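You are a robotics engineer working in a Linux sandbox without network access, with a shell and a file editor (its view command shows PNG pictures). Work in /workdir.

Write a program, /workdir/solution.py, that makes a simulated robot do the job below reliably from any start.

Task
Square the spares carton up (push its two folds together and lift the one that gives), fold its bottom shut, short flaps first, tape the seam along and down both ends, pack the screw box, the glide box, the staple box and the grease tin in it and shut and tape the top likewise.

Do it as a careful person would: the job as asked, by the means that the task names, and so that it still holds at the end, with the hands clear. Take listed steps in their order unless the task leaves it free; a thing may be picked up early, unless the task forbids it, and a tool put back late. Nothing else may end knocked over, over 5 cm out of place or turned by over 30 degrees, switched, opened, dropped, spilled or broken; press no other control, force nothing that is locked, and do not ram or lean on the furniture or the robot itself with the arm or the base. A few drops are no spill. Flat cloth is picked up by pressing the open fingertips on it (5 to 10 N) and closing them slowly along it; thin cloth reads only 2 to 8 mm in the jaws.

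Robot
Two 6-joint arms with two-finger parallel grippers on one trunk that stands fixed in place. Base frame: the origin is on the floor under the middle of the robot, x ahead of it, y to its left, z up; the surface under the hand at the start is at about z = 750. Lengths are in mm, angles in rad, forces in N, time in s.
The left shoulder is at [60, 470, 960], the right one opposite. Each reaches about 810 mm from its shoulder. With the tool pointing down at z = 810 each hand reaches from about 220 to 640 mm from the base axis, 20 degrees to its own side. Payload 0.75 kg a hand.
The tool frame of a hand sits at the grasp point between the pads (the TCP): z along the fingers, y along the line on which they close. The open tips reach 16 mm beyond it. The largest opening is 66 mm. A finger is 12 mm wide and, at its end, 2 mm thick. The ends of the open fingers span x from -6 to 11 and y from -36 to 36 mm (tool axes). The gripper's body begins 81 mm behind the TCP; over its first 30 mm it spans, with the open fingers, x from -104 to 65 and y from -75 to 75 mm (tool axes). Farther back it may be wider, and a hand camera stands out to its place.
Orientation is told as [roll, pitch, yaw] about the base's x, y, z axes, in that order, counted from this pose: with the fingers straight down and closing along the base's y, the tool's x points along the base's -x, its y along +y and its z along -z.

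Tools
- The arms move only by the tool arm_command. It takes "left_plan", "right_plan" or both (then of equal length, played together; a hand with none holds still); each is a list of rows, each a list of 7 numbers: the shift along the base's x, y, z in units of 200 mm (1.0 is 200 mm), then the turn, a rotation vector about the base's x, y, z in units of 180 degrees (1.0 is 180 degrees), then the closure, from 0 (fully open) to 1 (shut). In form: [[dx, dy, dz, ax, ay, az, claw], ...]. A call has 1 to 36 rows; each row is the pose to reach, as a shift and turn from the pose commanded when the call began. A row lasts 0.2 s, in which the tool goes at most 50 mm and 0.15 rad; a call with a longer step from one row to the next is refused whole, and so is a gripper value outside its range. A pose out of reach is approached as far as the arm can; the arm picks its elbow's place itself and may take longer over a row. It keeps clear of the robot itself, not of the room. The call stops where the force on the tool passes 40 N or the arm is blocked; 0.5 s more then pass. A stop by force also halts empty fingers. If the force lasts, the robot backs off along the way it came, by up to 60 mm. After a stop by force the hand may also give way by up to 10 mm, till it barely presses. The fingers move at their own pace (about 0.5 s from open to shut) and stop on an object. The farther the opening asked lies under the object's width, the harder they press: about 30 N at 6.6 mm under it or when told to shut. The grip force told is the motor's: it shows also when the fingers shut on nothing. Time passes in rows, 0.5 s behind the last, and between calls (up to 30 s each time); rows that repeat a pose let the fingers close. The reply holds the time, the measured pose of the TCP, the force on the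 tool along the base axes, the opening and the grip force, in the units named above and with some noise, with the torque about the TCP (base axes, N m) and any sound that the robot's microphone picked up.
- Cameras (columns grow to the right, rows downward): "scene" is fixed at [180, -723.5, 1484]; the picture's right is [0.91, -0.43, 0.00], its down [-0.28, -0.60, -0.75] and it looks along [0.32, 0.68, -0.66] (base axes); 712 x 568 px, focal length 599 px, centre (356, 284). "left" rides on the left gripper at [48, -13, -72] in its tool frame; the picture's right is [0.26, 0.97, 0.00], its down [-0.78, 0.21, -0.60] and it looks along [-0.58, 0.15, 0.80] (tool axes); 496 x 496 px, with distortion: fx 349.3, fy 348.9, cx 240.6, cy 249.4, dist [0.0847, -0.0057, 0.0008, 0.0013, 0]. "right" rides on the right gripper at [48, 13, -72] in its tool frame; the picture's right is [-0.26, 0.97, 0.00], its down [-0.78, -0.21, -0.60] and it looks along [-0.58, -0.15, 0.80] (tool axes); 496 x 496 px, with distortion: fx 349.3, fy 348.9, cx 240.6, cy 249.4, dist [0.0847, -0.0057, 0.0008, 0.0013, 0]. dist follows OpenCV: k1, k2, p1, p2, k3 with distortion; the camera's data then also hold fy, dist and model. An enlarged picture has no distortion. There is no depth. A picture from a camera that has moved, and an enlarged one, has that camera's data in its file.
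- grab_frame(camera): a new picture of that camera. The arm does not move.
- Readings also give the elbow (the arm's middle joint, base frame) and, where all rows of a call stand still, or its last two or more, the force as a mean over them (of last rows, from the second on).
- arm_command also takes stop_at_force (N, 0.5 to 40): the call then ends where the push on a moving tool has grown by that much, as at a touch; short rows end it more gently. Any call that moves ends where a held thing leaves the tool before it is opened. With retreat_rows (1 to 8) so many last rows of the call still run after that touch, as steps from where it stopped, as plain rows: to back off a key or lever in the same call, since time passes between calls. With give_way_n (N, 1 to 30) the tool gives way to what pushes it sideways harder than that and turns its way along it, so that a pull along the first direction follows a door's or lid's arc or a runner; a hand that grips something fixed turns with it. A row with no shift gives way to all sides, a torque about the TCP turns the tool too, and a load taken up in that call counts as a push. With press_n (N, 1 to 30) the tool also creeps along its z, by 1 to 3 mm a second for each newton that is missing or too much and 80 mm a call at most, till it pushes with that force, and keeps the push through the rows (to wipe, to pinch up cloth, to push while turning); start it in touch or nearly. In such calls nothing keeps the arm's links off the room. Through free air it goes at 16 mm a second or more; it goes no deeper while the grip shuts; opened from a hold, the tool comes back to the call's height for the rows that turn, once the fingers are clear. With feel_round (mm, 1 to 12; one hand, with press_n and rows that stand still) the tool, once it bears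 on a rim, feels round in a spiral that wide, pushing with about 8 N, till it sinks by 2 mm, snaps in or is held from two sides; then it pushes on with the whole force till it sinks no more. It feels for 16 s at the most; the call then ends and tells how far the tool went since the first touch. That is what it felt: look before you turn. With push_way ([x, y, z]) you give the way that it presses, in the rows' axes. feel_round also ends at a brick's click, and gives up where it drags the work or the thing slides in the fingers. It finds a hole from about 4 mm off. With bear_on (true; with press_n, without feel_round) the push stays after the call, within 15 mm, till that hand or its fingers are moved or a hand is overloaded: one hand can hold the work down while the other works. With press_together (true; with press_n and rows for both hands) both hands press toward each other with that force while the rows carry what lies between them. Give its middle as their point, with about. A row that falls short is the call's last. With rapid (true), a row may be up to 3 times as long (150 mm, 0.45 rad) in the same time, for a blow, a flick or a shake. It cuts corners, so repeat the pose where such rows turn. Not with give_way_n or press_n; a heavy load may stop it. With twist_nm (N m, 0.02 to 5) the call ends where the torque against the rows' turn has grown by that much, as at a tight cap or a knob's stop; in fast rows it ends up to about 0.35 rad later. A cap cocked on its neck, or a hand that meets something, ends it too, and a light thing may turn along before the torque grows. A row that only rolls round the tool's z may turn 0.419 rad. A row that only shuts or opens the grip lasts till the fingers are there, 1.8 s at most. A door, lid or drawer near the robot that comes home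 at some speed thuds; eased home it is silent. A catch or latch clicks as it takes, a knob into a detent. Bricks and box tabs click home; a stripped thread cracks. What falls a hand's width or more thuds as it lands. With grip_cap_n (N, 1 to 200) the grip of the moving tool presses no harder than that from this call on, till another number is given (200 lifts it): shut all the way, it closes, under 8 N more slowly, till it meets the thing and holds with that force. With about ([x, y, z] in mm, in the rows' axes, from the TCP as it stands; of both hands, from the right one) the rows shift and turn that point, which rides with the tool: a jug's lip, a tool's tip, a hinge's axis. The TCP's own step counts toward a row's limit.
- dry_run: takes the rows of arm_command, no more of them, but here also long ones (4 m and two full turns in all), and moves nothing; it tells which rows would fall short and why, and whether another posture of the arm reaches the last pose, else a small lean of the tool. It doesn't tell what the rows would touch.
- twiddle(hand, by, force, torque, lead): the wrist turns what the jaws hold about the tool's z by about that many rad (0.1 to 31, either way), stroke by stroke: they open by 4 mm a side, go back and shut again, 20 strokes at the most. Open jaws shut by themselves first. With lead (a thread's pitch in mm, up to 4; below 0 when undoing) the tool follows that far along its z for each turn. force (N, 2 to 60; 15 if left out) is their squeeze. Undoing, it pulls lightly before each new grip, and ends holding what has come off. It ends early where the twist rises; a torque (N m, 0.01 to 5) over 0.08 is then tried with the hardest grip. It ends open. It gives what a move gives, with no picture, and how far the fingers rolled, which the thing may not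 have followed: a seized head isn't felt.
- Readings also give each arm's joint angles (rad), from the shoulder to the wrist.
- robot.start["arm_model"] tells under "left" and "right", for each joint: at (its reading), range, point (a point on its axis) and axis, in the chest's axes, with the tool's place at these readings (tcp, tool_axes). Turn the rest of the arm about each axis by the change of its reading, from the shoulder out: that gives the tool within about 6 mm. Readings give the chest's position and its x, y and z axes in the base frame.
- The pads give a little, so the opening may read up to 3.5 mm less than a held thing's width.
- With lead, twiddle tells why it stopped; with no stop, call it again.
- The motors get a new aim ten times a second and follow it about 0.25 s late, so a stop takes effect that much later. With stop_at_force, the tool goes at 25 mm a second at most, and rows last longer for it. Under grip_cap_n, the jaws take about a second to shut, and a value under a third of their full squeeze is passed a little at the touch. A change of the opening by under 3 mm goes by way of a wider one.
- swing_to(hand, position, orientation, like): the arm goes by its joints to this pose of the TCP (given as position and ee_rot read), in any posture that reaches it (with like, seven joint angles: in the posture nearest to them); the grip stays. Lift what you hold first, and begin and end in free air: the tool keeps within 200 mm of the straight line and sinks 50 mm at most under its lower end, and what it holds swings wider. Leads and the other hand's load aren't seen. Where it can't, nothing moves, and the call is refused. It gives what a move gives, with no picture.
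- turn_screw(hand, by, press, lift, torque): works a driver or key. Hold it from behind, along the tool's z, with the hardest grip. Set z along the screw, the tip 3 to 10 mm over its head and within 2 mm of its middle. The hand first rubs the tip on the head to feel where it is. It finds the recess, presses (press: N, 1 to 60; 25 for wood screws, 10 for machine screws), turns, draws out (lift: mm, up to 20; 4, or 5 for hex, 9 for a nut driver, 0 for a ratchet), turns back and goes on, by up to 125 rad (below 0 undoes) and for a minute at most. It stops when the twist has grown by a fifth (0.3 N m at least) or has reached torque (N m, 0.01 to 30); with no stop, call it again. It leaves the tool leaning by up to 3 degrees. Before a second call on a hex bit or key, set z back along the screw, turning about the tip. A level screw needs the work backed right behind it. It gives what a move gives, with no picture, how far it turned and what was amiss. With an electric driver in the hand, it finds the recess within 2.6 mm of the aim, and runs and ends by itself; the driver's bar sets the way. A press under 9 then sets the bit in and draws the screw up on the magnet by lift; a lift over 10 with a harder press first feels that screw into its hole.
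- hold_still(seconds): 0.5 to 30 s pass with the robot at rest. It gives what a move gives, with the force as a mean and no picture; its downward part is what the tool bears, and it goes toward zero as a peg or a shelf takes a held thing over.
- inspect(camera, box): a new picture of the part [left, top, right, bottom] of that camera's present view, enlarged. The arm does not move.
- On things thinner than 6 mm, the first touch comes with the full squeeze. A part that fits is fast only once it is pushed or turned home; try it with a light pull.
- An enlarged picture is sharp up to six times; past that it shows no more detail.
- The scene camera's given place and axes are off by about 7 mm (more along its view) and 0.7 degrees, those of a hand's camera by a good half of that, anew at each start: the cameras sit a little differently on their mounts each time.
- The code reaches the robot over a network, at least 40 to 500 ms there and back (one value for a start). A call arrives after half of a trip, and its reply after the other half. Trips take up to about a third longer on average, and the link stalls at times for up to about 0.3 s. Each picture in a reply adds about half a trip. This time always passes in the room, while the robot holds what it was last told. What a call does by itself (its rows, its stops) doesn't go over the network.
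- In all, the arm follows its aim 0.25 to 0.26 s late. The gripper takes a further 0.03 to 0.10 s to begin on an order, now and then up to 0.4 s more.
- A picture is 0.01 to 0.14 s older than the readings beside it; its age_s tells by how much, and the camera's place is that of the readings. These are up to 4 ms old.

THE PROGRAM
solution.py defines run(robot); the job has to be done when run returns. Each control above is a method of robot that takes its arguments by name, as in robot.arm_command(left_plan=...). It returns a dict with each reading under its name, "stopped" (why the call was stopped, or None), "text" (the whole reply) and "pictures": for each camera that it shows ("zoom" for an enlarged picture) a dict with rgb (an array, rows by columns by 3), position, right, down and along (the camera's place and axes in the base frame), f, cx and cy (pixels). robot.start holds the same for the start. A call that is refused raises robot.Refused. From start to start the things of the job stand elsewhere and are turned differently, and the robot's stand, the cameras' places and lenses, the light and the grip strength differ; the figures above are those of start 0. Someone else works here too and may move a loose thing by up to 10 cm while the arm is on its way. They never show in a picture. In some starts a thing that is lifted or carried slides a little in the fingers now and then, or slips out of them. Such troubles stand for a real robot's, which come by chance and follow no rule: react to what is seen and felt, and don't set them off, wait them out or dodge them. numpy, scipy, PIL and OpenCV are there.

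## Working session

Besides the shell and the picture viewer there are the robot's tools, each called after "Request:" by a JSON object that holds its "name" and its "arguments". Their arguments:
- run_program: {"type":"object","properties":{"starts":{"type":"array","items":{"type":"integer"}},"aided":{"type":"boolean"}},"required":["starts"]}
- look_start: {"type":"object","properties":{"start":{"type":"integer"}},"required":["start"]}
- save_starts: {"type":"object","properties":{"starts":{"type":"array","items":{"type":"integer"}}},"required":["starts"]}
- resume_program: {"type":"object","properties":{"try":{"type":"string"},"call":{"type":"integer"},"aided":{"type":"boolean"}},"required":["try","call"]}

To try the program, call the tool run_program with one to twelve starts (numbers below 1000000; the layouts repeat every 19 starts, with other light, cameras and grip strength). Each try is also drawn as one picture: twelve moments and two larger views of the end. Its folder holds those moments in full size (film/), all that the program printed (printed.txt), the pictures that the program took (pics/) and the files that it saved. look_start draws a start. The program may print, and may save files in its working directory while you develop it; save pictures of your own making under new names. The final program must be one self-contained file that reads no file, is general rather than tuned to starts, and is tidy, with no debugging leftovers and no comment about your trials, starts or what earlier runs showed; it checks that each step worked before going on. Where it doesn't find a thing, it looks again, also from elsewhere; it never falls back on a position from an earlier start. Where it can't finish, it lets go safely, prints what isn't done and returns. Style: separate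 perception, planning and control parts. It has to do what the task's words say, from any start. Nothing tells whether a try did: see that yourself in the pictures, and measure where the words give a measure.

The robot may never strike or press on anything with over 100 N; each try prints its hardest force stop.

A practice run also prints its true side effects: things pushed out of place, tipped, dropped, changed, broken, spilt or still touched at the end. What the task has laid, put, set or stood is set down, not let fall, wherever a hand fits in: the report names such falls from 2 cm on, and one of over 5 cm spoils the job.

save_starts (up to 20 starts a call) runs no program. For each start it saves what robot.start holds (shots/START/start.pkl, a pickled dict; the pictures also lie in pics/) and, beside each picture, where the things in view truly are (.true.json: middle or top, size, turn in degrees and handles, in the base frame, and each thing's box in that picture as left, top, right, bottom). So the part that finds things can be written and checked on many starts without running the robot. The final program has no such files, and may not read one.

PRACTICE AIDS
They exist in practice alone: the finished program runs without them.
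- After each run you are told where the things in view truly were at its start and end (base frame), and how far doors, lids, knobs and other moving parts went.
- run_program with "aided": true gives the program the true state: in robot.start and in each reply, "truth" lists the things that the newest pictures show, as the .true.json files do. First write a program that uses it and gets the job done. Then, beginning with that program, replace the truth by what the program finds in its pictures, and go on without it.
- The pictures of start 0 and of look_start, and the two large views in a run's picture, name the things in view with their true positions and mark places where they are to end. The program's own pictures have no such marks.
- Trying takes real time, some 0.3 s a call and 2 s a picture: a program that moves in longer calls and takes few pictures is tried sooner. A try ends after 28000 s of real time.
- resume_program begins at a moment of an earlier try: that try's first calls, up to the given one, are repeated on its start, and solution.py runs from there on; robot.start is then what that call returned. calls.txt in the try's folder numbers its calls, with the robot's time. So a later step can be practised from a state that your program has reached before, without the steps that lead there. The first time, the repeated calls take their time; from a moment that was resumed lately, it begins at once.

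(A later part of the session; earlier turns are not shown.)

```bash
cd /workdir && sed -n 165,219p src/b_camera.py; sed -n 1,22p src/c_things.py
```

```text
    def fit(self, pictures):
        """Fits the errors to what the pictures have in common."""
        features = [self._features(p) for p in pictures]
        pairs = [(i, j, *self._match(pictures[i], pictures[j], features[i], features[j]))
                 for i in range(len(pictures)) for j in range(i) if pictures[i].eye.gap(pictures[j].eye)[0] > 25]
        first, second = (np.concatenate([np.full(len(p[2]), p[k]) for p in pairs]) for k in (0, 1))
        u, v = (np.concatenate([p[k] for p in pairs]) for k in (2, 3))

        def misses(x):
            self.assume(x)
            eyes = [self.eye(p) for p in pictures]
            place, axes = np.array([e.p for e in eyes]), np.array([e.R for e in eyes])
            return 350 * self._skew(place[second] - place[first], np.einsum('nij,nj->ni', axes[first], u),
                                    np.einsum('nij,nj->ni', axes[second], v))

        x, unity = 0 * self.SPREAD, np.eye(len(self.SPREAD))
        for scale in np.r_[np.geomspace(12, 0.5, 10), [0.5] * 3]:
            miss = misses(x)
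            slope = np.column_stack([(misses(x + 1e-4 * e) - miss) / 1e-4 for e in unity])
            step, self.sureness = robust_step(slope, -miss, 1, 2 * scale, unity, x, 1)
            x = x + step
        self.assume(x)
        self._balance(pictures)
        for picture in pictures:
            self.place(picture)

    def anchor(self, shape, pictures):
        """Corrects the errors till this shape, of known size and height, fits all pictures alike."""
        parts, errors, n = shape.parts(), self.errors, len(self.errors)
        outlines = [Outline(parts, picture) for picture in pictures]
        gaps, plain = np.concatenate([outline.edges(parts, 6) for outline in outlines], axis=1)

        def places(x):
            self.assume(errors + x[:n])
            moved = shape.like(shape.state + x[n:] * shape.spread).parts()
            for picture in pictures:
                picture.eye = self.eye(picture)
            return np.concatenate([outline.across(moved) for outline in outlines])

        prior = np.eye(n + len(shape.spread))
        here = places(0 * prior[0])
        slope = np.column_stack([(places(1e-3 * e) - here) / 1e-3 for e in prior])
        prior[:n, :n] = self.sureness
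        places(robust_step(slope, gaps, plain, 2.0, prior, 0 * prior[0])[0])
        for picture in pictures:
            self.place(picture)

    @property
    def doubt(self):
        """How unsure the hands' places remain, in mm."""
        doubts = (np.sqrt(np.diag(np.linalg.inv(self.sureness))) * self.SPREAD).reshape(2, -1)
        return np.linalg.norm(doubts[:, :5] * [500, 500, 350, 200, 200], axis=1).max()


# ======================================================================================
# Perception: the shapes of the things, as convex parts of one colour each
# ======================================================================================

LENGTH, WIDTH, CARD = 220.0, 150.0, 3.5
ITEMS = {'glide box': ('green', (70, 52, 55)), 'screw box': ('blue', (75, 50, 35)),
         'staple box': ('yellow', (80, 45, 28)), 'grease tin': ('red', (52, 52, 40))}


def block(size, middle=(0, 0, 0)):
    return np.array([(x, y, z) for x in (-0.5, 0.5) for y in (-0.5, 0.5) for z in (-0.5, 0.5)]) * size + middle


def drum(radius, height, middle=(0, 0, 0)):
    return np.array([(radius * cos(a), radius * sin(a), z) for a in range(0, 360, 15) for z in (-height / 2, height / 2)]) + middle


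class Shape:
    """A thing's state holds x, y, the height of what it rests on, its yaw, and what else may change about it.

    Spread tells how far each of these may be from what was guessed, and turns how it may stand if it has been moved.
    Match is the share of its outline that was seen; it counts as found from the first mark on, and surely so from the second."""
```

```bash
cd /workdir && cat src/e_ways.py src/f_plan.py
```

```text
# ======================================================================================
# Planning: ways through free air, and places to look from
# ======================================================================================

HAND_POINTS = np.array([(x, y, z) for x in (-33, 0, 38) for y in np.linspace(-75, 75, 9) for z in (-78, -103)]
                       + [(65, y, z) for y in (-25, 0, 25) for z in (-72, -95)]
                       + [(-108, y, z) for y in (-25, 25) for z in (-100, -143)]
                       + [(x, y, z) for x in (-35, 35) for y in (-35, 35) for z in (-140, -200, -240)], float)
FINGER_POINTS = np.array([(x, y, z) for x in (-6, 11) for y, z in ((-36, 16), (36, 16), (-42, -10), (42, -10))], float)
FINGERTIP = vec(3, 0, 16)
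STAND_TOP = 832.0
STAND = SimpleNamespace(pose=level(-135, 0, STAND_TOP - 50, 0), size=vec(600, 1400, 100))
NOTHING = np.zeros((0, 3))
PARKED = (0.55, -0.35, 1.7)
SURVEY = [(0.8, -0.05, 2.1, -1.35, 0.55, -0.55), (1.0, -0.5, 2.35, -1.35, 0.55, -1.65), (0.75, 0.15, 1.2, -0.5, 1.45, -2.05),
          (0.65, 0.4, 0.85, -0.05, 1.9, 0.35), (0.25, -0.2, 2.1, 1.1, 1.1, 0.25), (0.2, 0.45, 1.15, 1.2, 1.65, 1.15),
          (-0.65, -0.25, 2.2, 1.15, 1.2, 2.25), (-0.45, 0.2, 1.45, 1.1, 1.75, 0.7)]


def clearance(pose, things, points=HAND_POINTS):
    """How far the hand's body keeps from these things."""
    gaps = [np.abs(thing.pose.inv() @ (pose @ points)) - thing.size / 2 for thing in things]
    return min([(np.linalg.norm(np.maximum(d, 0), axis=1) + np.minimum(d.max(1), 0)).min() for d in gaps], default=99)


def lifted(pose, height, load):
    """The pose, raised till all of the hand and its load is above this height."""
    return pose + max(0, height - (pose @ np.r_[HAND_POINTS, FINGER_POINTS, load])[:, 2].min()) * Z


def way_over(side, start, end, flipped, height, load):
    """Straight up to this height, across with an even run of the joints, and straight down."""
    first, last = (within_reach(side, lifted(pose, height, load), 598) for pose in (start, end))
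    a, b, way = posture(side, first, flipped), posture(side, last, flipped), []
    for q in np.linspace(a, b, 2 + int(np.max(np.abs(b - a) * (2, 2, 2, 1, 1, 1)) / 0.2))[1:-1]:
        for _ in range(3):
            q[:3] = posture(side, lifted(forward(side, q), height, load))[:3]
        way.append(forward(side, q))
    return [first, *way, last, end]


def viewpoint(side, mount, target, distance, dip, around=0):
    """The upright hand whose camera sees the target over the fingertips, from its shoulder's side or so far round it."""
    heading = turn(Z, around) @ unit((target - SHOULDER[side]) * (1, 1, 0))
    sight = heading * cos(dip) - Z * sin(dip)
    R = aim(sight, np.cross(Z, heading)) @ aim(mount.R @ vec(0, -0.2, 1), Y).T
    return within_reach(side, Pose(target - distance * sight - R @ mount.p, R), 585)


# ======================================================================================
# Planning: hand poses for each step
# ======================================================================================

class Folds:
    """The two fingertips at the folds of the flat carton, whose frame lies under the middle of its front wall.

    The shut left hand leans away from its fold. The open right hand pushes with its far finger, and has the
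    near one over the carton. Goal is where the carton is slid to before it is opened."""

    LEFT, RIGHT = -110.0, 260.0
    RIGHT_TIP = vec(3, -33, 16)

    def __init__(self, carton, free_x, things):
        self.flat = level(*carton.opened(90).pose.p[:2], TABLE, carton.pose.yaw)
        self.goal = level(free_x, self.flat.p[1], TABLE, -90)
        self.floor = {'left': 0.0, 'right': 0.0}

        def cost(choice):
            self.lean, self.swing, self.line = choice
            poses = [frame @ self.flat.inv() @ self.left(self.LEFT - 8, 2) for frame in (self.flat, self.goal)]
            return (sum(200 * max(0, 0.1 - leeway('left', pose)) + max(0, 12 - clearance(pose, things)) for pose in poses)
                    + 0.2 * self.lean + 0.1 * self.swing - 0.03 * self.line)

        choices = [(lean, swing, line) for lean in (20, 24, 28, 32) for swing in (0, 12, 25) for line in (0, -15, -30)]
        self.lean, self.swing, self.line = min(choices, key=cost)

    @property
    def along(self):
        return self.flat.R[:, 0]

    @property
    def across(self):
        return self.flat.R[:, 1]

    @property
    def left_tip(self):
        return vec(9 if self.swing else 3, -2, 16)

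    def left(self, a, z, more_lean=0):
        R = turn(Z, self.swing) @ turn(self.across, -self.lean - more_lean) @ aim(-Z, -self.along)
        return tool_with(self.left_tip, self.flat @ (a, self.line, z + self.floor['left']), R)

    def right(self, a, z, lean=22):
        R = turn(self.across, lean) @ aim(-Z, -self.along)
        return tool_with(self.RIGHT_TIP, self.flat @ (a, self.line, z + self.floor['right']), R)

    def corner(self, angle, push, press=0.0, rise=0.0):
        """The right fingertip in the upper right corner when the end walls stand at this angle, pushing left and down."""
        share = np.clip((angle - 40) / 38, 0, 1)
        pose = self.right(LENGTH / 2 + WIDTH * cos(angle), CARD + WIDTH * sin(angle) - 1.5 * share + rise, 22 - 16 * share)
        return pushing('right', pose, -push * self.along - press * Z, self.RIGHT_TIP)

    def pinching(self, left, right, force, rise=0.0, frame=None):
        """The commands by which hands that touch the folds in these poses of the carton's frame push, and lift the right fold."""
        frame, shorter = frame or self.flat, WIDTH - math.sqrt(WIDTH ** 2 - rise ** 2)
        return (pushing('left', frame @ left, frame.R @ vec(force, 0, -force / 10), self.left_tip),
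                pushing('right', frame @ (right + vec(-shorter, 0, rise)), -force * frame.R[:, 0], self.RIGHT_TIP))

    def span(self, left, right):
        """The line from the left fingertip to the right one, in the carton's axes."""
        return (right @ self.RIGHT_TIP - left @ self.left_tip) @ self.flat.R


class Clasp:
    """An open hand with its fingertips on its end wall of the carton, the wrist flipped.

    The hand stands out from the wall toward the slant: 0 is up, and below 0 toward the robot."""

    EDGE, LEAN = vec(-3, 0, 16), 32

    def __init__(self, side, slant, spot):
        self.side, self.outward, self.spot = side, vec(0, sin(slant), cos(slant)), vec(0, *spot)

    def hand(self, carton, gap=0):
        inward = -END[self.side] * X
        R = aim(inward * cos(self.LEAN) - self.outward * sin(self.LEAN), np.cross(self.outward, inward))
        return carton @ tool_with(self.EDGE, self.spot - (LENGTH / 2 + CARD + gap) * inward, R)

    def pressing(self, carton, force):
        return pushing(self.side, self.hand(carton), -END[self.side] * force * carton.R[:, 0], self.EDGE)

    def hardship(self, carton, things):
        """Grows where the hand comes near the table, the stand, these things or the ends of its reach."""
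        return sum(300 * max(0, 0.2 - leeway(self.side, pose, True)) + max(0, 18 - clearance(pose, [STAND, *things]))
                   + max(0, TABLE + 18 - (pose @ HAND_POINTS)[:, 2].min()) for pose in (self.hand(carton), self.hand(carton, 25)))


class Bench:
    """The free strip of the table, known from where the flat carton lay. Behind it stand low things, and then tall ones."""

    def __init__(self, flat):
        depth = max(flat.p[0] + 103, 465)
        self.free_x, self.work_x = depth - 146, np.clip(depth - 149, 320, 382)
        self.rolling = level(max(self.work_x, 328), -128, TABLE + 176, -91)
        self.behind = [SimpleNamespace(pose=level(depth + more + 200, 0, TABLE, 0), size=vec(400, 2000, 2 * height))
                       for more, height in ((0, 75), (125, 350))]

    def work_place(self, z):
        """The seam points at the left shoulder: so the right arm can take the tape gun over both ends."""
        return level(self.work_x, -150, z, -50)

    def resting_places(self, z):
        """Where a roll may end."""
        return [level(self.work_x, y, z, -88) for y in (-140, -170, -200)]

    def is_work_place(self, box, slack=1.0):
        """Its room for the gun counts too: that sticks out beyond the right end, toward the tall things."""
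        place = self.work_place(box.p[2])
        room_lost = max(0, (box @ (300 * X) - place @ (300 * X))[0])
        return np.all(np.abs([*(box.p - place.p)[:2], box.yaw - place.yaw, room_lost]) < slack * vec(14, 20, 6, 20))


class Carrying:
    """The way of the clasped carton to the best of some goals. With a place to roll at, its near side comes to the top."""

    def __init__(self, carton, goals, things, rolling=None):
        self.start, self.rolling = carton.pose, rolling
        spot = (-15, 30) if carton.lying else (-25 if rolling else 0, 10)
        slants = (-55, -45, -65, -35, -75) if rolling else (-35, -45, -25, -10, 5, 20, 35)
        costs = {}
        for i, goal in enumerate(goals):
            picks = [min((2 * j + sum(Clasp(side, slant, spot).hardship(pose, things) for pose in (self.start, self.rolled(goal, 1))), slant)
                         for j, slant in enumerate(slants)) for side in SIDES]
            costs[goal, picks[0][1], picks[1][1]] = 2 * i + picks[0][0] + picks[1][0]
        self.goal, *slants = min(costs, key=costs.get)
        self.clasps = [Clasp(side, slant, spot) for side, slant in zip(SIDES, slants)]
        self.end = self.rolled(self.goal, 1)

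    def hands(self, carton, gap):
        return [clasp.hand(carton, gap) for clasp in self.clasps]

    def pressing(self, carton, force):
        return [clasp.pressing(carton, force) for clasp in self.clasps]

    @staticmethod
    def holds(carton, left, right):
        """Whether the fingertips are as far apart as the end walls."""
        return abs((right @ Clasp.EDGE - left @ Clasp.EDGE) @ carton.R[:, 0] - LENGTH - 2 * CARD) < 16

    def rolled(self, pose, share):
        return Pose(pose.p, pose.R @ turn(X, -90 * share)) if self.rolling else pose

    def over(self):
        height = self.rolling.p[2] if self.rolling else self.start.p[2] + 15
        first, last = (pose + (height - pose.p[2]) * Z for pose in (self.start, self.end))
        rolls = [self.rolled(self.rolling, share) for share in np.linspace(0, 1, 7)] if self.rolling else []
        corners = [self.start, first, *rolls, last]
        return [a.toward(b, share) for a, b in zip(corners, corners[1:])
                for share in np.linspace(0, 1, 2 + int(a.gap(b)[1] / 0.1 + a.gap(b)[0] / 60))[1:]]

    def down(self):
        return [self.over()[-1].toward(self.end, share) for share in (0.3, 0.6, 0.85, 1)]


def finger(box, side, at, lean, roll=0, tip=0, swing=0, tilt=0):
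    """A fingertip over the standing carton, the hand leaning back over its own end.

    The place is given toward the hand's own end, toward its own long flap (left: far, right: near) and up from the
    walls' middle. Unrolled, the jaws close across the seam; tip picks the finger of open jaws."""
    end = END[side]
    inward = -end * turn(Z, swing) @ box.R[:, 0]
    R = aim(inward * sin(lean) - Z * cos(lean), np.cross(Z, inward)) @ turn(Z, roll) @ turn(Y, -tilt)
    return tool_with((3, tip, 16), box @ (end * at[0], -end * at[1], at[2]), R)


def on_short_flap(box, side, a, z, lean, tip=33):
    """Jaws that close along the seam, with the inner fingertip, or the middle of both, at this place."""
    return finger(box, side, (a, -16, z), lean, 90, tip, 0, 12)


def on_end_wall(box, side, gap, force):
    """The open hand high on its end wall, at this gap from it or pushing with this force."""
    pose = finger(box, side, (LENGTH / 2 + CARD + 5 + gap, 0, 22), 31)
    return pushing(side, pose, -END[side] * force * box.R[:, 0], FINGERTIP)


def holding_short_flap(box, a, z, lean):
    """The left hand on its short flap, out of the near long flap's way."""
    return finger(box, 'left', (a, 15, z), lean, 90, 33)


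def on_long_flap(box, side, angle, force=0.0):
    """The shut hand where it bends its long flap to this angle; it is swung outward, so that only its tip touches."""
    pose = finger(box, side, (-3, 77 - 57 * sin(angle), 50 + 57 * cos(angle)), 48, swing=-28)
    return pushing(side, pose, force * (box.R @ vec(0, END[side] * cos(angle), -sin(angle))), FINGERTIP)


def gun_grip(slant):
    """The right hand on the gun's handle, in the gun's frame; the fingers slant toward the nose."""
    return Pose((-200, 33, -4), turn(Y, -slant) @ turn(Z, 180) @ TOOL_DOWN)


GUN_HOLD = gun_grip(46.5) + vec(0, -0.5, -9)  # once the gun has sagged against the hand
GUN_POINTS = block((310, 125, 58), (-141.5, 50.5, 0))


def gun_to_take(gun, calibration):
    """The gun's frame, turned about the grip as far as it takes to keep the wrist off its stop."""
    def cost(frame):
        roll = calibration.readings('right', frame @ gun_grip(8), False)[5]
        return frame.gap(gun)[1] + 10 * max(0, abs(roll) - 2.98)

    return min((gun.turned(Z, angle, gun @ gun_grip(8).p) for angle in range(-14, 15)), key=cost)


class Strip:
    """The way of the gun's roller: up the right end wall, along the seam and down the left end wall.

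    A way point holds the roller's place along the seam and over the top, the gun's lean toward the right end,
    and the roller's push along the seam and upward. At each corner the roller eases off and clears the edge."""

    TOP, WALL = 48 + CARD, LENGTH / 2 + CARD + 12
    PLAY = {1: vec(-3.5, -1, 9), -1: vec(12, -6.5, -9)}  # degrees by which the gun turns between the pads, either way

    ABOVE = (20, 110, 0)
    NEAR = [(WALL + 42, 0, 23, 0, 0), (WALL + 25, -30, 23, 0, 0), (WALL + 10, -43, 23, 0, 0)]
    UP = [(WALL, -45, 23, 0, 0), (WALL, -45, 23, -6.5, 0), (WALL, -20, 23, -6.5, 1), (WALL, 2, 23, -4, 1)]
    OVER = [UP[-1], (WALL, 28, 18, -1, 1), (108, 28, 2, -0.5, 0), (90, 18, -4, -0.5, 0)]
    FIRST_HALF = [OVER[-1], (78, 12, -9, -0.5, -9), (24, 12, -9, -0.5, -9)]
    SECOND_HALF = [FIRST_HALF[-1], (-88, 12, -9, -0.5, -9), (-100, 12, -9, -0.5, -6)]
    ROUND = [SECOND_HALF[-1], (-116, 20, -12, 0, 0), (-WALL - 14, 16, -50, 0, 0), (-WALL - 10, -12, -54, 0, 0), (-WALL, -18, -54, 6.5, 0)]
    DOWN = [ROUND[-1], (-WALL, -36, -54, 6.5, 0), (-WALL, -64, -54, 6.5, 0)]
    CUT = [DOWN[-1], (-WALL, -64, -42, 6, 0), (-WALL, -54, -32, 5, 0)]
    AWAY = [CUT[-1], (-WALL - 30, -50, -30, 0, 0)]

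    def __init__(self, box, hold):
        self.box, self.hold, self.lead = box, hold, np.zeros(3)

    def gun(self, a, z, lean):
        """Aimed beyond the seam by as much as the loaded gun hangs toward the hand."""
        nose, back = vec(-sin(lean), 0, -cos(lean)), vec(cos(lean), 0, -sin(lean))
        beyond = np.interp(a, (-self.WALL, -100, 100, self.WALL), (12, 7, 7, 0))
        return self.box @ Pose((a, beyond, self.TOP + z), np.column_stack([nose, back, np.cross(nose, back)]))

    def bearing(self, a, z, lean, push=0.0, lift=0.0):
        """Where the hand is while the roller pushes. The gun is canted so that its handle stays against the hand."""
        gun, force = self.gun(a, z, lean), self.box.R @ vec(push, 0, lift)
        gun = gun.turned(gun.R[:, 1], 1.5, gun.p)
        grip = gun @ self.hold.p
        torque = np.cross(gun.p - grip, force + 2.0 * Z) @ gun.R[:, 2] / 1000
        play = self.PLAY[1 if torque < 0 else -1]
        return gun.turned(gun.R @ play, -np.linalg.norm(play) * math.tanh(abs(torque) / 0.8), grip) @ self.hold

    def hand(self, a, z, lean, push=0.0, lift=0.0):
        pose = self.bearing(a, z, lean, push, lift) + self.box.R @ self.lead
        return pushing('right', pose, self.box.R @ vec(push, 0, lift), self.hold.inv().p)

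    def steer(self, point, hand):
        """Leads the hand by what it has lagged at this way point, but for the way in which the roller presses."""
        roller = self.hold.inv().p
        lag = (self.bearing(*point) @ roller - hand @ roller) @ self.box.R
        self.lead = np.clip(self.lead + 0.7 * lag * (abs(point[3]) < 3, 1, abs(point[4]) < 3), -25, 25)

    def hands(self, way):
        way = np.array(way, float)
        return [self.hand(*point) for a, b in zip(way, way[1:])
                for point in np.linspace(a, b, 2 + int(np.linalg.norm((b - a) * (1, 1, 2.5, 4, 2)) / 8))[1:]]


def inside_long_flap(box, side, angle, force=0.0):
    """The shut hand where it bends its long flap outward by this angle."""
    pose = finger(box, side, (-END[side] * 30 - 13, 72 + 60 * sin(angle), 48 + 60 * cos(angle)), 40)
    return pushing(side, pose, force * (box.R @ vec(0, -END[side] * cos(angle), -sin(angle))), FINGERTIP)


def item_grip(item, slant=0):
    """The hand on the item's top, in the item's frame: the jaws close across it, the hand leans back along it."""
    return Pose((0, 0, item.size[2] / 2 - 1), turn(Y, slant) @ turn(Z, 180) @ TOOL_DOWN)


def pick(item, things):
    """The item, turned to suit the left arm, and that hand's hold on it."""
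    costs = {}
    for yaw in range(0, 360, 15 if item.round else 180):
        for slant in (0, 12, -12, 24, -24):
            turned, hold = item.moved(item.pose @ level(0, 0, 0, yaw)), item_grip(item, slant)
            hands = [turned.pose @ hold, turned.pose @ hold + 60 * Z, on_stand(item.name, 'left').pose @ hold]
            costs[turned, hold] = (0.3 * abs(slant) + 3 * abs(posture('left', hands[0])[5])
                                   + sum(200 * max(0, 0.25 - leeway('left', hand)) for hand in hands)
                                   + max(0, 15 - clearance(hands[0], things)) + 3 * max(0, 8 - clearance(hands[0], things, FINGER_POINTS)))
    return min(costs, key=costs.get)


def on_stand(name, side):
    """The item on the stand between the arms, where the left hand leaves it for the right one; turned as this hand takes it."""
    return Item(name, 125, 0, STAND_TOP, -90 * END[side])


# The items make two stacks, which leave the right end free for its short flap to be bent in.
# For each: its place along the seam, the height of what it rests on, and the hand's slant.
STACKS = {'glide box': (-69, 7.5, 15), 'screw box': (12, 6, 3), 'staple box': (-64, 62.5, 15), 'grease tin': (5, 41, 3)}


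def in_carton(name, box):
    along, floor, _ = STACKS[name]
    return Item(name, *(box @ vec(along, 0, 0))[:2], TABLE + floor, box.yaw)


def is_inside(item, box):
    return np.all(np.abs(box.inv() @ item.pose.p)[:2] < vec(LENGTH, WIDTH) / 2)
```

```bash
cd /workdir && cat src/g_arms.py src/h_eyes.py src/i_moves.py
```

```text
# ======================================================================================
# Control: the arms
# ======================================================================================

class Arms:
    """Moves the hands in true coordinates: undoes the zero errors and the joints' lag, and makes the rows."""

    LAG = 6.3e-5  # rad by which a rising joint trails its command, for each mm of lever on it

    def __init__(self, robot):
        self.robot, self.last = robot, robot.start
        self.calibration = Calibration(robot.start)
        self.sent, self.aim, self.rising, self.lead, self.flipped = {}, {}, {}, {}, {}
        self.claw, self.load, self.astray = dict.fromkeys(SIDES, 0.0), dict.fromkeys(SIDES, NOTHING), set()
        for side in SIDES:
            self._rest(side)

    def _rest(self, side):
        """Takes the readings for the command, which is then known only roughly."""
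        self.astray.add(side)
        self.sent[side], self.aim[side] = read_pose(self.last, side), joint_angles(self.last, side)
        self.rising[side], self.lead[side], self.flipped[side] = np.zeros(2), np.zeros(6), self.aim[side][4] < 0

    def _take_reply(self, reply):
        self.last = reply
        why = reply['stopped'] or next((key for key in reply if 'out of reach' in key), None)
        if why:
            for side in SIDES:
                self._rest(side)
            raise (Slip if 'left the tool' in str(why) else Trouble)(why)

    def pose(self, side):
        return self.calibration.hand(side, joint_angles(self.last, side))

    def command(self, side):
        return self.calibration.hand(side, self.aim[side])

    def opening(self, side):
        return self.last[side + '_opening']

    def look(self, side):
        data = self.robot.grab_frame(camera=side)['pictures'][side]
        joints = posture(side, camera_pose(data) @ self.calibration.mount[side].inv(), self.flipped[side])
        return self.calibration.place(Picture(data, side, joints, self.opening(side)))

    def swing(self, side, joints):
        """Goes to these readings of the joints, and so gives the command a known value."""
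        goal = forward(side, joints)
        angles = Rotation.from_matrix(goal.R @ TOOL_DOWN).as_euler('xyz')
        self._take_reply(self.robot.swing_to(hand=side, position=goal.p.tolist(), orientation=angles.tolist(),
                                             like=np.insert(joints, 2, 0).tolist()))
        self._rest(side)
        self.sent[side], self.aim[side] = goal, np.array(joints, float)
        self.astray.remove(side)

    def _lead_rising_joints(self, side, pose):
        """The command that takes the hand on to this pose."""
        q = self.calibration.readings(side, pose, self.flipped[side])
        self.rising[side] = np.clip(self.rising[side] - (q - self.aim[side])[1:3] / 0.004, 0, 1)
        self.aim[side] = q
        lever = (pose.p - 110 * pose.R[:, 2] - SHOULDER[side])[:2] @ vec(math.cos(q[0]), END[side] * math.sin(q[0]))
        levers = vec(lever, lever - 59.5 * math.cos(q[1]) - 300 * math.sin(q[1]))
        return forward(side, np.clip(q - np.r_[0, self.LAG * levers * self.rising[side], 0, 0, 0], *JOINT_RANGE.T))

    @staticmethod
    def _divide(ways, step, twist):
        """Cuts ways of equal length, each with its start, into even steps."""
        steps = {side: [] for side in ways}
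        for i in range(len(next(iter(ways.values()))) - 1):
            gaps = [way[i].gap(way[i + 1]) for way in ways.values()]
            n = max(1, math.ceil(max(max(d / step, a / twist) for d, a in gaps)))
            for side, way in ways.items():
                steps[side] += [way[i].toward(way[i + 1], (k + 1) / n) for k in range(n)]
        return steps

    def _row(self, side, pose):
        base = self.sent[side]
        return np.round(np.r_[(pose.p - base.p) / 200, rotvec(pose.R @ base.R.T) / math.pi, self.claw[side]], 8).tolist()

    @staticmethod
    def _ways(left, right):
        return {side: [way] if isinstance(way, Pose) else list(way) for side, way in zip(SIDES, (left, right)) if way is not None}

    def move(self, left=None, right=None, step=36.0, twist=0.125, claw=None, hold=0, **options):
        """Both hands pass their way points together, and then stand still for so many rows."""
        ways = self._ways(left, right)
        self.lead.update({side: np.zeros(6) for side in ways})
        self.claw.update(claw or {})
        for side in claw or {}:
            ways.setdefault(side, [self.command(side)])
        count = max(len(way) for way in ways.values())
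        rows = self._divide({s: [self.command(s)] + way + way[-1:] * (count - len(way)) for s, way in ways.items()}, step, twist)
        rows = self._divide({s: [self.sent[s]] + [self._lead_rising_joints(s, pose) for pose in r] for s, r in rows.items()}, 49, 0.148)
        rows = {s: r + r[-1:] * hold for s, r in rows.items()}
        while next(iter(rows.values())):
            n = min(next((k for k, pose in enumerate(r[:36]) if self.sent[s].gap(pose)[1] > 2.9), 36) for s, r in rows.items())
            self._take_reply(self.robot.arm_command(**{s + '_plan': [self._row(s, pose) for pose in r[:n]] for s, r in rows.items()}, **options))
            self.sent.update({s: r[:n][-1] for s, r in rows.items()})
            rows = {s: r[n:] for s, r in rows.items()}

    def together(self, pairs, **options):
        self.move(*zip(*pairs), **options)

    def go(self, side, way, **options):
        self.move(**{side: way}, **options)

    def grip(self, side, closure, **options):
        self.move(claw={side: closure}, **options)

    def travel(self, height, left=None, right=None, flipped=False, **options):
        """Goes to the goals over all that is below this height. Wrists flip with the arms drawn back."""
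        goals = {side: goal for side, goal in zip(SIDES, (left, right)) if goal}
        flipping = [side for side in goals if self.flipped[side] != flipped]
        if flipping:
            pitch = 0.4 if flipped else -0.4
            self.travel(height, **{side: forward(side, (*PARKED, 0, pitch, 0)) for side in flipping}, flipped=not flipped)
            for side in flipping:
                self.swing(side, (*PARKED, 0, -pitch, 0))
        for side in sorted(self.astray & set(goals)):
            self.go(side, within_reach(side, lifted(self.command(side), height + 15, self.load[side]), 580))
            self.swing(side, self.aim[side])
        self.move(**{side: way_over(side, self.command(side), goal, flipped, height, self.load[side]) for side, goal in goals.items()}, **options)

    def track(self, left=None, right=None, gain=0.9, again=0, tol=2.0, free=0 * Z, **options):
        """Passes the way points one by one, each led by what the readings have lagged so far, but for the free direction."""
        ways = self._ways(left, right)
        count, leads = len(next(iter(ways.values()))), {side: self.lead[side] for side in ways}
        for i in range(count + again):
            aims, worst = {side: way[min(i, count - 1)] for side, way in ways.items()}, 0
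            self.move(**{side: Pose(q.p + leads[side][:3], spin(leads[side][3:]) @ q.R) for side, q in aims.items()}, **options)
            for side, goal in aims.items():
                now = self.pose(side)
                miss = goal.p - now.p - free * ((goal.p - now.p) @ free)
                lead = leads[side] + gain * np.r_[miss, 0.7 * rotvec(goal.R @ now.R.T)]
                self.lead[side] = leads[side] = np.clip(lead, *np.outer((-1, 1), [30] * 3 + [0.1] * 3))
                worst = max(worst, np.linalg.norm(miss))
            if i >= count - 1 and worst < tol:
                break

    def touch_down(self, depth, **starts):
        """Lowers the hands from these commands till each is held up."""
        for down in range(0, depth + 1, 3):
            self.move(**{side: pose - down * Z for side, pose in starts.items()}, step=4, hold=1)
            starts = {side: pose for side, pose in starts.items() if self.pose(side).p[2] - self.command(side).p[2] < 2.5}
            if not starts:
                return
        raise Trouble('no ground was felt')

    def park(self, height):
        for side in SIDES:
            self.travel(height, **{side: forward(side, (*PARKED, 0, 0.5, 0))})


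# ======================================================================================
# Control: looking
# ======================================================================================

class Eyes:
    """Takes the hands to where their cameras see a thing, and finds it. Height is that of the free air."""

    ANGLES = [(0, 1.0), (-22, 1.1), (10, 1.2)]  # how far round the thing each new look is, and how much farther off

    def __init__(self, arms):
        self.arms, self.pictures = arms, []

    def survey(self, height, shift=0.0):
        """Pictures of the table from many postures, to which the calibration is then fitted."""
        self.pictures = []
        for joints in SURVEY:
            self.arms.travel(height, *(forward(side, np.add(joints, shift)) for side in SIDES), claw=dict.fromkeys(SIDES, 0), hold=1)
            self.pictures += [self.arms.look(side) for side in SIDES]
        self.arms.calibration.fit(self.pictures)
        return self.pictures

    def views(self, height, target, distance, dip, **arounds):
        goals = {side: viewpoint(side, self.arms.calibration.camera[side], target, distance, dip, around) for side, around in arounds.items()}
        self.arms.travel(height, **{side: lifted(goal, height, NOTHING) for side, goal in goals.items()}, claw=dict.fromkeys(goals, 0), hold=1)
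        return [self.arms.look(side) for side in goals]

    def find(self, guesses, height, distance, dip, least=1, **arounds):
        """Looks from so many places at least, and from more where the thing isn't surely seen."""
        self.pictures, found = [], None
        for count, (more, farther) in enumerate(self.ANGLES, 1):
            target = (found or guesses[0]).pose.p
            self.pictures += self.views(height, target, distance * farther, dip, **{side: a + more for side, a in arounds.items()})
            found = recognise(guesses, self.pictures)
            if found and count >= least and (count > 1 or found.match > found.marks[1]):
                return found
        raise Trouble(f'the {guesses[0].name} was not found')

    def confirm(self, shape, side):
        """The thing as this hand sees it from where it is, provided that it is still in its place."""
        self.pictures = [self.arms.look(side)]
        seen = refine(shape, self.pictures)
        if seen.match < 0.8 * shape.marks[0] or shape.pose.gap(seen.pose)[0] > 14:
            raise Trouble(f'the {shape.name} is not where it was seen')
        return seen

    def hold_on_gun(self, height):
        """How the right hand holds the gun, as the left camera sees it."""
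        guess = HeldGun(self.arms.pose('right'), GUN_HOLD)
        self.pictures = []
        for around in (-25, 20):
            self.pictures += self.views(height, guess.frame @ vec(-130, 45, 0), 340, 25, left=around)
        gun = refine(guess, self.pictures, (24, 16, 10, 6, 4, 3, 3))
        if gun.match < gun.marks[0]:
            raise Trouble('the tape gun does not sit in the hand as it should')
        return gun.hold


# ======================================================================================
# Control: the moves. Height is that of the free air, and box is the standing carton's pose.
# ======================================================================================

def meet_folds(arms, height, folds, higher):
    """Feels for the table beside the folds, and sets the fingertips at their hinges. Gives the commands in the carton's frame."""
    arms.travel(height, folds.left(folds.LEFT - 14, 60), folds.right(folds.RIGHT + 14, 60), claw={'left': 1, 'right': 0})
    arms.move(folds.left(folds.LEFT - 14, 20), folds.right(folds.RIGHT + 14, 20), step=20)
    arms.touch_down(18, left=folds.left(folds.LEFT - 14, 7.5), right=folds.right(folds.RIGHT + 14, 6.7))
    folds.floor = {'left': (arms.pose('left') @ folds.left_tip)[2] - TABLE - 1.5, 'right': (arms.pose('right') @ folds.RIGHT_TIP)[2] - TABLE - 0.7}
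    arms.move(folds.left(folds.LEFT - 14, 12), folds.right(folds.RIGHT + 14, 20), step=10)
    if max(folds.floor.values()) > 4.5:
        raise Trouble('a finger has come down on something other than the table')
    arms.track(folds.left(folds.LEFT - 7, 2.8), folds.right(folds.RIGHT + 7, 9 + higher), again=4, tol=0.9, gain=0.7, step=5)
    arms.move(arms.command('left') + 7 * folds.along, arms.command('right') - 7 * folds.along, step=3)
    return [folds.flat.inv() @ arms.command(side) for side in SIDES]


def lift_fold(arms, folds, left, right):
    """Pushes the folds together, slides the carton clear of what stands behind it, and lifts the right fold."""
    push = 15.0
    arms.together([folds.pinching(left, right, force) for force in np.linspace(0, 9, 5)], step=8, hold=1)
    arms.together([folds.pinching(left, right, 9, 0, folds.flat.toward(folds.goal, share) + rise * Z)
                   for share, rise in ((0.1, 2), (0.4, 3), (0.7, 3), (1, 2), (1, 0))], step=7)
    folds.flat = folds.goal
    arms.together([folds.pinching(left, right, force) for force in (11, 13, push)], step=8, hold=2)
    flat = folds.span(arms.pose('left'), arms.pose('right'))
    if flat[0] > folds.RIGHT - folds.LEFT - 12:
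        arms.together([folds.pinching(left, right, push, rise) for rise in (3, 6, 9, 12, 16, 22, 30, 38, 46, 54, 62)], step=9, hold=1)
        change = folds.span(arms.pose('left'), arms.pose('right')) - flat
        if change[2] > 52 and -8 < change[0] + WIDTH - math.sqrt(max(WIDTH ** 2 - (change[2] + 5) ** 2, 0)) < 4.5:
            return
        arms.together([folds.pinching(left, right, push, rise) for rise in (30, 8)], step=9)
    arms.together([folds.pinching(left, right, force) for force in (push / 2, 0)]
                  + [(folds.flat @ (left + vec(-15, 0, 5)), folds.flat @ (right + vec(15, 0, 5)))], step=9)
    raise Trouble('the fold has not given')


def meet_corners(arms, height, folds, angle):
    """Puts the fingers back on a carton that has stayed half open."""
    left, right = folds.left(folds.LEFT, 4), folds.corner(angle, 0, rise=-4)
    arms.travel(height, left - 14 * folds.along + 25 * Z, right + 20 * folds.along + 25 * Z, claw={'left': 1, 'right': 0})
    arms.track(left - 8 * folds.along, right + 10 * folds.along, again=2, step=10)


def overbend(arms, folds, first):
    """Takes the end walls from this angle far past square, since they spring back."""
    pushes = [(angle, np.interp(angle, (28, 70), (13, 4.5))) for angle in np.r_[np.arange(first, 77, 4), 78]]
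    arms.together([(pushing('left', folds.left(folds.LEFT, 3, max(0, angle - 40) / 4), push * folds.along, folds.left_tip),
                    folds.corner(angle, push)) for angle, push in pushes], step=10)
    arms.go('right', [folds.corner(78, 5, press) for press in (6, 11, 15)], step=4, hold=1)
    arms.go('left', [folds.left(folds.LEFT - 20, 40, 10), folds.left(folds.LEFT - 150, 230, 10)])
    arms.go('right', [folds.corner(angle, np.interp(angle, (90, 115), (5, 2)), np.interp(angle, (100, 125), (15, 6)))
                      for angle in range(81, 136, 3)], step=10, hold=2)
    arms.go('right', [folds.corner(angle, 0, 0, 141 - angle) for angle in range(135, 85, -9)], step=14)


def carry(arms, height, way):
    """Clasps the carton by its end walls and sets it down elsewhere, or rolled over by a quarter."""
    start, end, force = way.start, way.end, 12.0
    arms.travel(height, *(pose + 40 * Z for pose in way.hands(start, 40)), flipped=True, claw=dict.fromkeys(SIDES, 0))
    arms.together([way.hands(start, 18)])
    arms.track(*way.hands(start, 8), again=1, step=10)
    arms.together([way.pressing(start, f) for f in np.linspace(0, force, 6)], step=8, hold=1)
    if not way.holds(start, arms.pose('left'), arms.pose('right')):
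        arms.together([way.hands(start, 0), way.hands(start, 40)], step=14)
        raise Trouble('the carton is not between the hands')
    arms.together([way.pressing(pose, force) for pose in way.over()], step=24, twist=0.09)
    arms.together([way.pressing(pose, force) for pose in way.down()], step=12, hold=1)
    arms.together([way.pressing(end, f) for f in np.linspace(force, 0, 4)] + [way.hands(end, 25)], step=10)
    arms.together([[pose + 50 * Z for pose in way.hands(end, 45)]])


def slide(arms, height, box, goal):
    """Slides the standing carton by its end walls, once folded flaps keep it square."""
    def hands(pose, gap=0, force=0, rise=0):
        return [on_end_wall(pose, side, gap, force) + rise * Z for side in SIDES]

    arms.travel(height, *hands(box, 35, rise=40), claw=dict.fromkeys(SIDES, 0))
    arms.track(*zip(hands(box, 25), hands(box, 8)), again=1, step=14)
    arms.together([hands(box, 0, force) for force in (0, 3, 6, 9)], step=8)
    arms.together([hands(box.toward(goal, share), 0, 9) for share in np.linspace(0.2, 1, 5)], step=12, hold=1)
    arms.together([hands(goal, 0, force) for force in (6, 3, 0)] + [hands(goal, 25)], step=10)
    arms.move(*hands(goal, 40, rise=50))


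def splay_long_flaps(arms, height, carton, angle):
    """Bends both long flaps outward, so that the hand fits between them."""
    box, first = carton.pose, -16 - max(0, carton.flaps[2:].max())
    arms.travel(height, *(inside_long_flap(box, side, first) + 55 * Z for side in SIDES), claw=dict.fromkeys(SIDES, 1))
    arms.track(*([inside_long_flap(box, side, first) + rise * Z for rise in (35, 0)] for side in SIDES))
    arms.move(*([inside_long_flap(box, side, a, np.clip(a / 2, 0, 6)) for a in np.linspace(-8, angle, 7)] for side in SIDES), step=10, hold=1)
    arms.move(*([inside_long_flap(box, side, 20), inside_long_flap(box, side, 0) + 80 * Z] for side in SIDES), step=20)


def fold_short_flaps(arms, height, box, packed):
    """Pushes both short flaps in and pinches them toward their walls, so that they spring back to level.

    Over the stacks there is no room for that: there the left hand stays on its flap."""
    way = [(160, 170, 32), (135, 108, 30), (100, 106, 28), (70, 92, 24), (66, 60, 18), (66, 8, 15)]
    ways = {side: [on_short_flap(box, side, *point) for point in way] for side in SIDES}
    if packed:
        ways['left'] = [holding_short_flap(box, *point) for point in way[:-1] + [(62, 50, 18)]]
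    arms.travel(height, *(ways[side][0] for side in SIDES), claw=dict.fromkeys(SIDES, 0))
    arms.track(*(ways[side][1:] for side in SIDES), step=14)
    if packed:
        arms.go('left', pushing('left', holding_short_flap(box, 62, 46, 18) + arms.lead['left'][:3] * (1, 1, 0), -14 * Z, (3, 33, 16)), step=6)
    sides = SIDES[packed:]
    arms.move(**{side: on_short_flap(box, side, 102, 0, 14, 0) for side in sides}, step=8)
    for closure in (0.68, 0.68, 0):
        with contextlib.suppress(Slip):  # a flap that slides on a pad is taken for a thing that was held
            arms.move(claw=dict.fromkeys(sides, closure))
    arms.move(**{side: [on_short_flap(box, side, *point) for point in ((72, 25, 15), (72, 75, 24), (85, 150, 34))] for side in sides}, step=25)


def fold_long_flaps(arms, height, carton, holding):
    """Bends both at once, so that the pushes cancel, and lets them spring back.

    Where the left hand is holding its short flap, the near long flap goes ahead and takes that one over."""
    box, first = carton.pose, carton.flaps[2:].min() - 14
    across, leads = box.R[:, 1], dict.fromkeys(SIDES, 0.0)

    def bend(sides, angles):
        for angle in angles:
            force = np.interp(angle - first, (10, 22, 40), (0, 5, 6.5))
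            arms.move(**{side: on_long_flap(box + leads[side] * across, side, angle, force) for side in sides}, step=12)
            for side in sides:
                leads[side] += 0.7 * cos(angle) * (on_long_flap(box, side, angle) @ FINGERTIP - arms.pose(side) @ FINGERTIP) @ across

    def begin(*sides):
        outside = {side: on_long_flap(box, side, first) - END[side] * 18 * across for side in sides}
        arms.travel(height, **{side: outside[side] + 50 * Z for side in sides}, claw=dict.fromkeys(sides, 1))
        arms.track(**outside, again=1)
        bend(sides, np.arange(60, first, -7)[::-1])

    if holding:
        begin('right')
        arms.go('left', [holding_short_flap(box, 66, 70, 18), holding_short_flap(box, 85, 160, 32)], step=20)
        begin('left')
    else:
        begin(*SIDES)
    bend(SIDES, (67, 74, 81, 88))
    arms.move(*(on_long_flap(box, side, 35) + 45 * Z for side in SIDES), step=20, hold=1)


def check_grip(arms, side, width):
    if not width - 5.5 < arms.opening(side) < width + 3:
        raise Slip(f'the {side} hand does not hold it')


def take_gun(arms, gun):
    """From above it, grips the handle lightly and lifts it about the nose, till the handle's end bears on the hand."""
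    grip = gun @ gun_grip(8)
    arms.track(right=[grip + 15 * Z, grip], step=12, again=1)
    arms.grip('right', 1, hold=5, grip_cap_n=12)
    check_grip(arms, 'right', 23)
    arms.load['right'] = GUN_HOLD.inv() @ GUN_POINTS
    held, nose = arms.command('right'), gun @ vec(0, 0, -29)
    way = [Pose(held.turned(gun.R[:, 1], angle, nose).p, held.R) for angle in (15, 30, 45)]
    arms.go('right', way + [way[-1] + 50 * Z], step=15, hold=3)
    arms.grip('right', 1, hold=3, grip_cap_n=200)
    check_grip(arms, 'right', 23)


def put_gun(arms, height, gun, hold):
    """Sets the nose down where it lay, and lowers the handle about it."""
    grip, nose = gun @ gun_grip(8), gun @ vec(0, 0, -29)
    slant = math.degrees(math.atan2(hold.R[0, 2], -hold.R[2, 2]))
    way = [Pose(grip.toward(gun @ hold, share).turned(gun.R[:, 1], share * (slant - 8), nose).p, grip.R) for share in np.linspace(1, 0, 6)]
    arms.travel(height, right=way[0] + 100 * Z)
    arms.track(right=[way[0] + 60 * Z, way[0] + 12 * Z], step=20)
    arms.go('right', way[0], step=6)
    arms.grip('right', 1, hold=2, grip_cap_n=12)
    arms.go('right', way[1:], step=12, hold=1)
    arms.grip('right', 0.3, hold=2, grip_cap_n=200)
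    arms.load['right'] = NOTHING
    arms.go('right', arms.command('right') + 100 * Z, claw={'right': 0})


def hold_down(arms, pose, force):
    """From above, the left fingertips come down on the long flaps and bear on them."""
    arms.track(left=[pose + 60 * Z, pose + 25 * Z], step=14, free=Z)
    arms.go('left', [pushing('left', pose, -f * Z, FINGERTIP) for f in (force / 3, force)], step=12, hold=1)


def roll_along(arms, strip, *ways):
    for way in ways:
        arms.go('right', strip.hands(way), step=12)
        strip.steer(way[-1], arms.pose('right'))


def lay_strip(arms, height, strip):
    """The left hand holds the carton down while the roller pushes on an end wall: first ahead of the gun, and then beside it."""
    ahead = finger(strip.box, 'left', (25, 0, strip.TOP), 44)
    arms.travel(height, left=ahead + 85 * Z, claw={'left': 0})
    hold_down(arms, ahead, 16)
    roll_along(arms, strip, strip.NEAR[:2], strip.NEAR[1:], strip.UP[:2], strip.UP[1:], strip.OVER, strip.FIRST_HALF[:2], strip.FIRST_HALF[1:])
    beside = finger(strip.box, 'left', (62, 35, strip.TOP), 56, swing=-63)
    arms.go('left', arms.pose('left') + 40 * Z, step=15)
    arms.travel(beside.p[2] + 20, left=beside + strip.box.R @ vec(0, 50, 60), claw={'left': 0.4})
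    roll_along(arms, strip, strip.SECOND_HALF[:2], strip.SECOND_HALF[1:])
    hold_down(arms, beside, 14)
    roll_along(arms, strip, strip.ROUND[:-1], strip.ROUND[-2:], strip.DOWN[:2], strip.DOWN[1:], strip.CUT[:2], strip.CUT[1:], strip.AWAY)


def take_item(arms, side, item, hold):
    """From above it."""
    hand = item.pose @ hold
    arms.track(**{side: hand + 24 * Z}, again=1, tol=1.5, step=20)
    arms.track(**{side: hand}, step=12)
    arms.grip(side, 1, hold=2)
    check_grip(arms, side, item.size[1])
    arms.go(side, hand + 70 * Z, step=20)
    check_grip(arms, side, item.size[1])
    arms.load[side] = hold.inv() @ block(item.size)


def set_down(arms, side, hand, *approach):
    """Lets go once the load is borne. Tells how far above its place that was."""
    arms.track(**{side: [*approach, hand + 14 * Z]}, step=20, free=Z)
    try:
        arms.touch_down(12, **{side: hand + arms.lead[side][:3] + 9 * Z})
    except Trouble:
        if arms.pose(side).p[2] > hand.p[2] + 8:
            raise
    return arms.pose(side).p[2] - hand.p[2]


def release(arms, side, *away):
    arms.grip(side, 0, hold=1)
    arms.load[side] = NOTHING
    arms.go(side, away, step=25)
```

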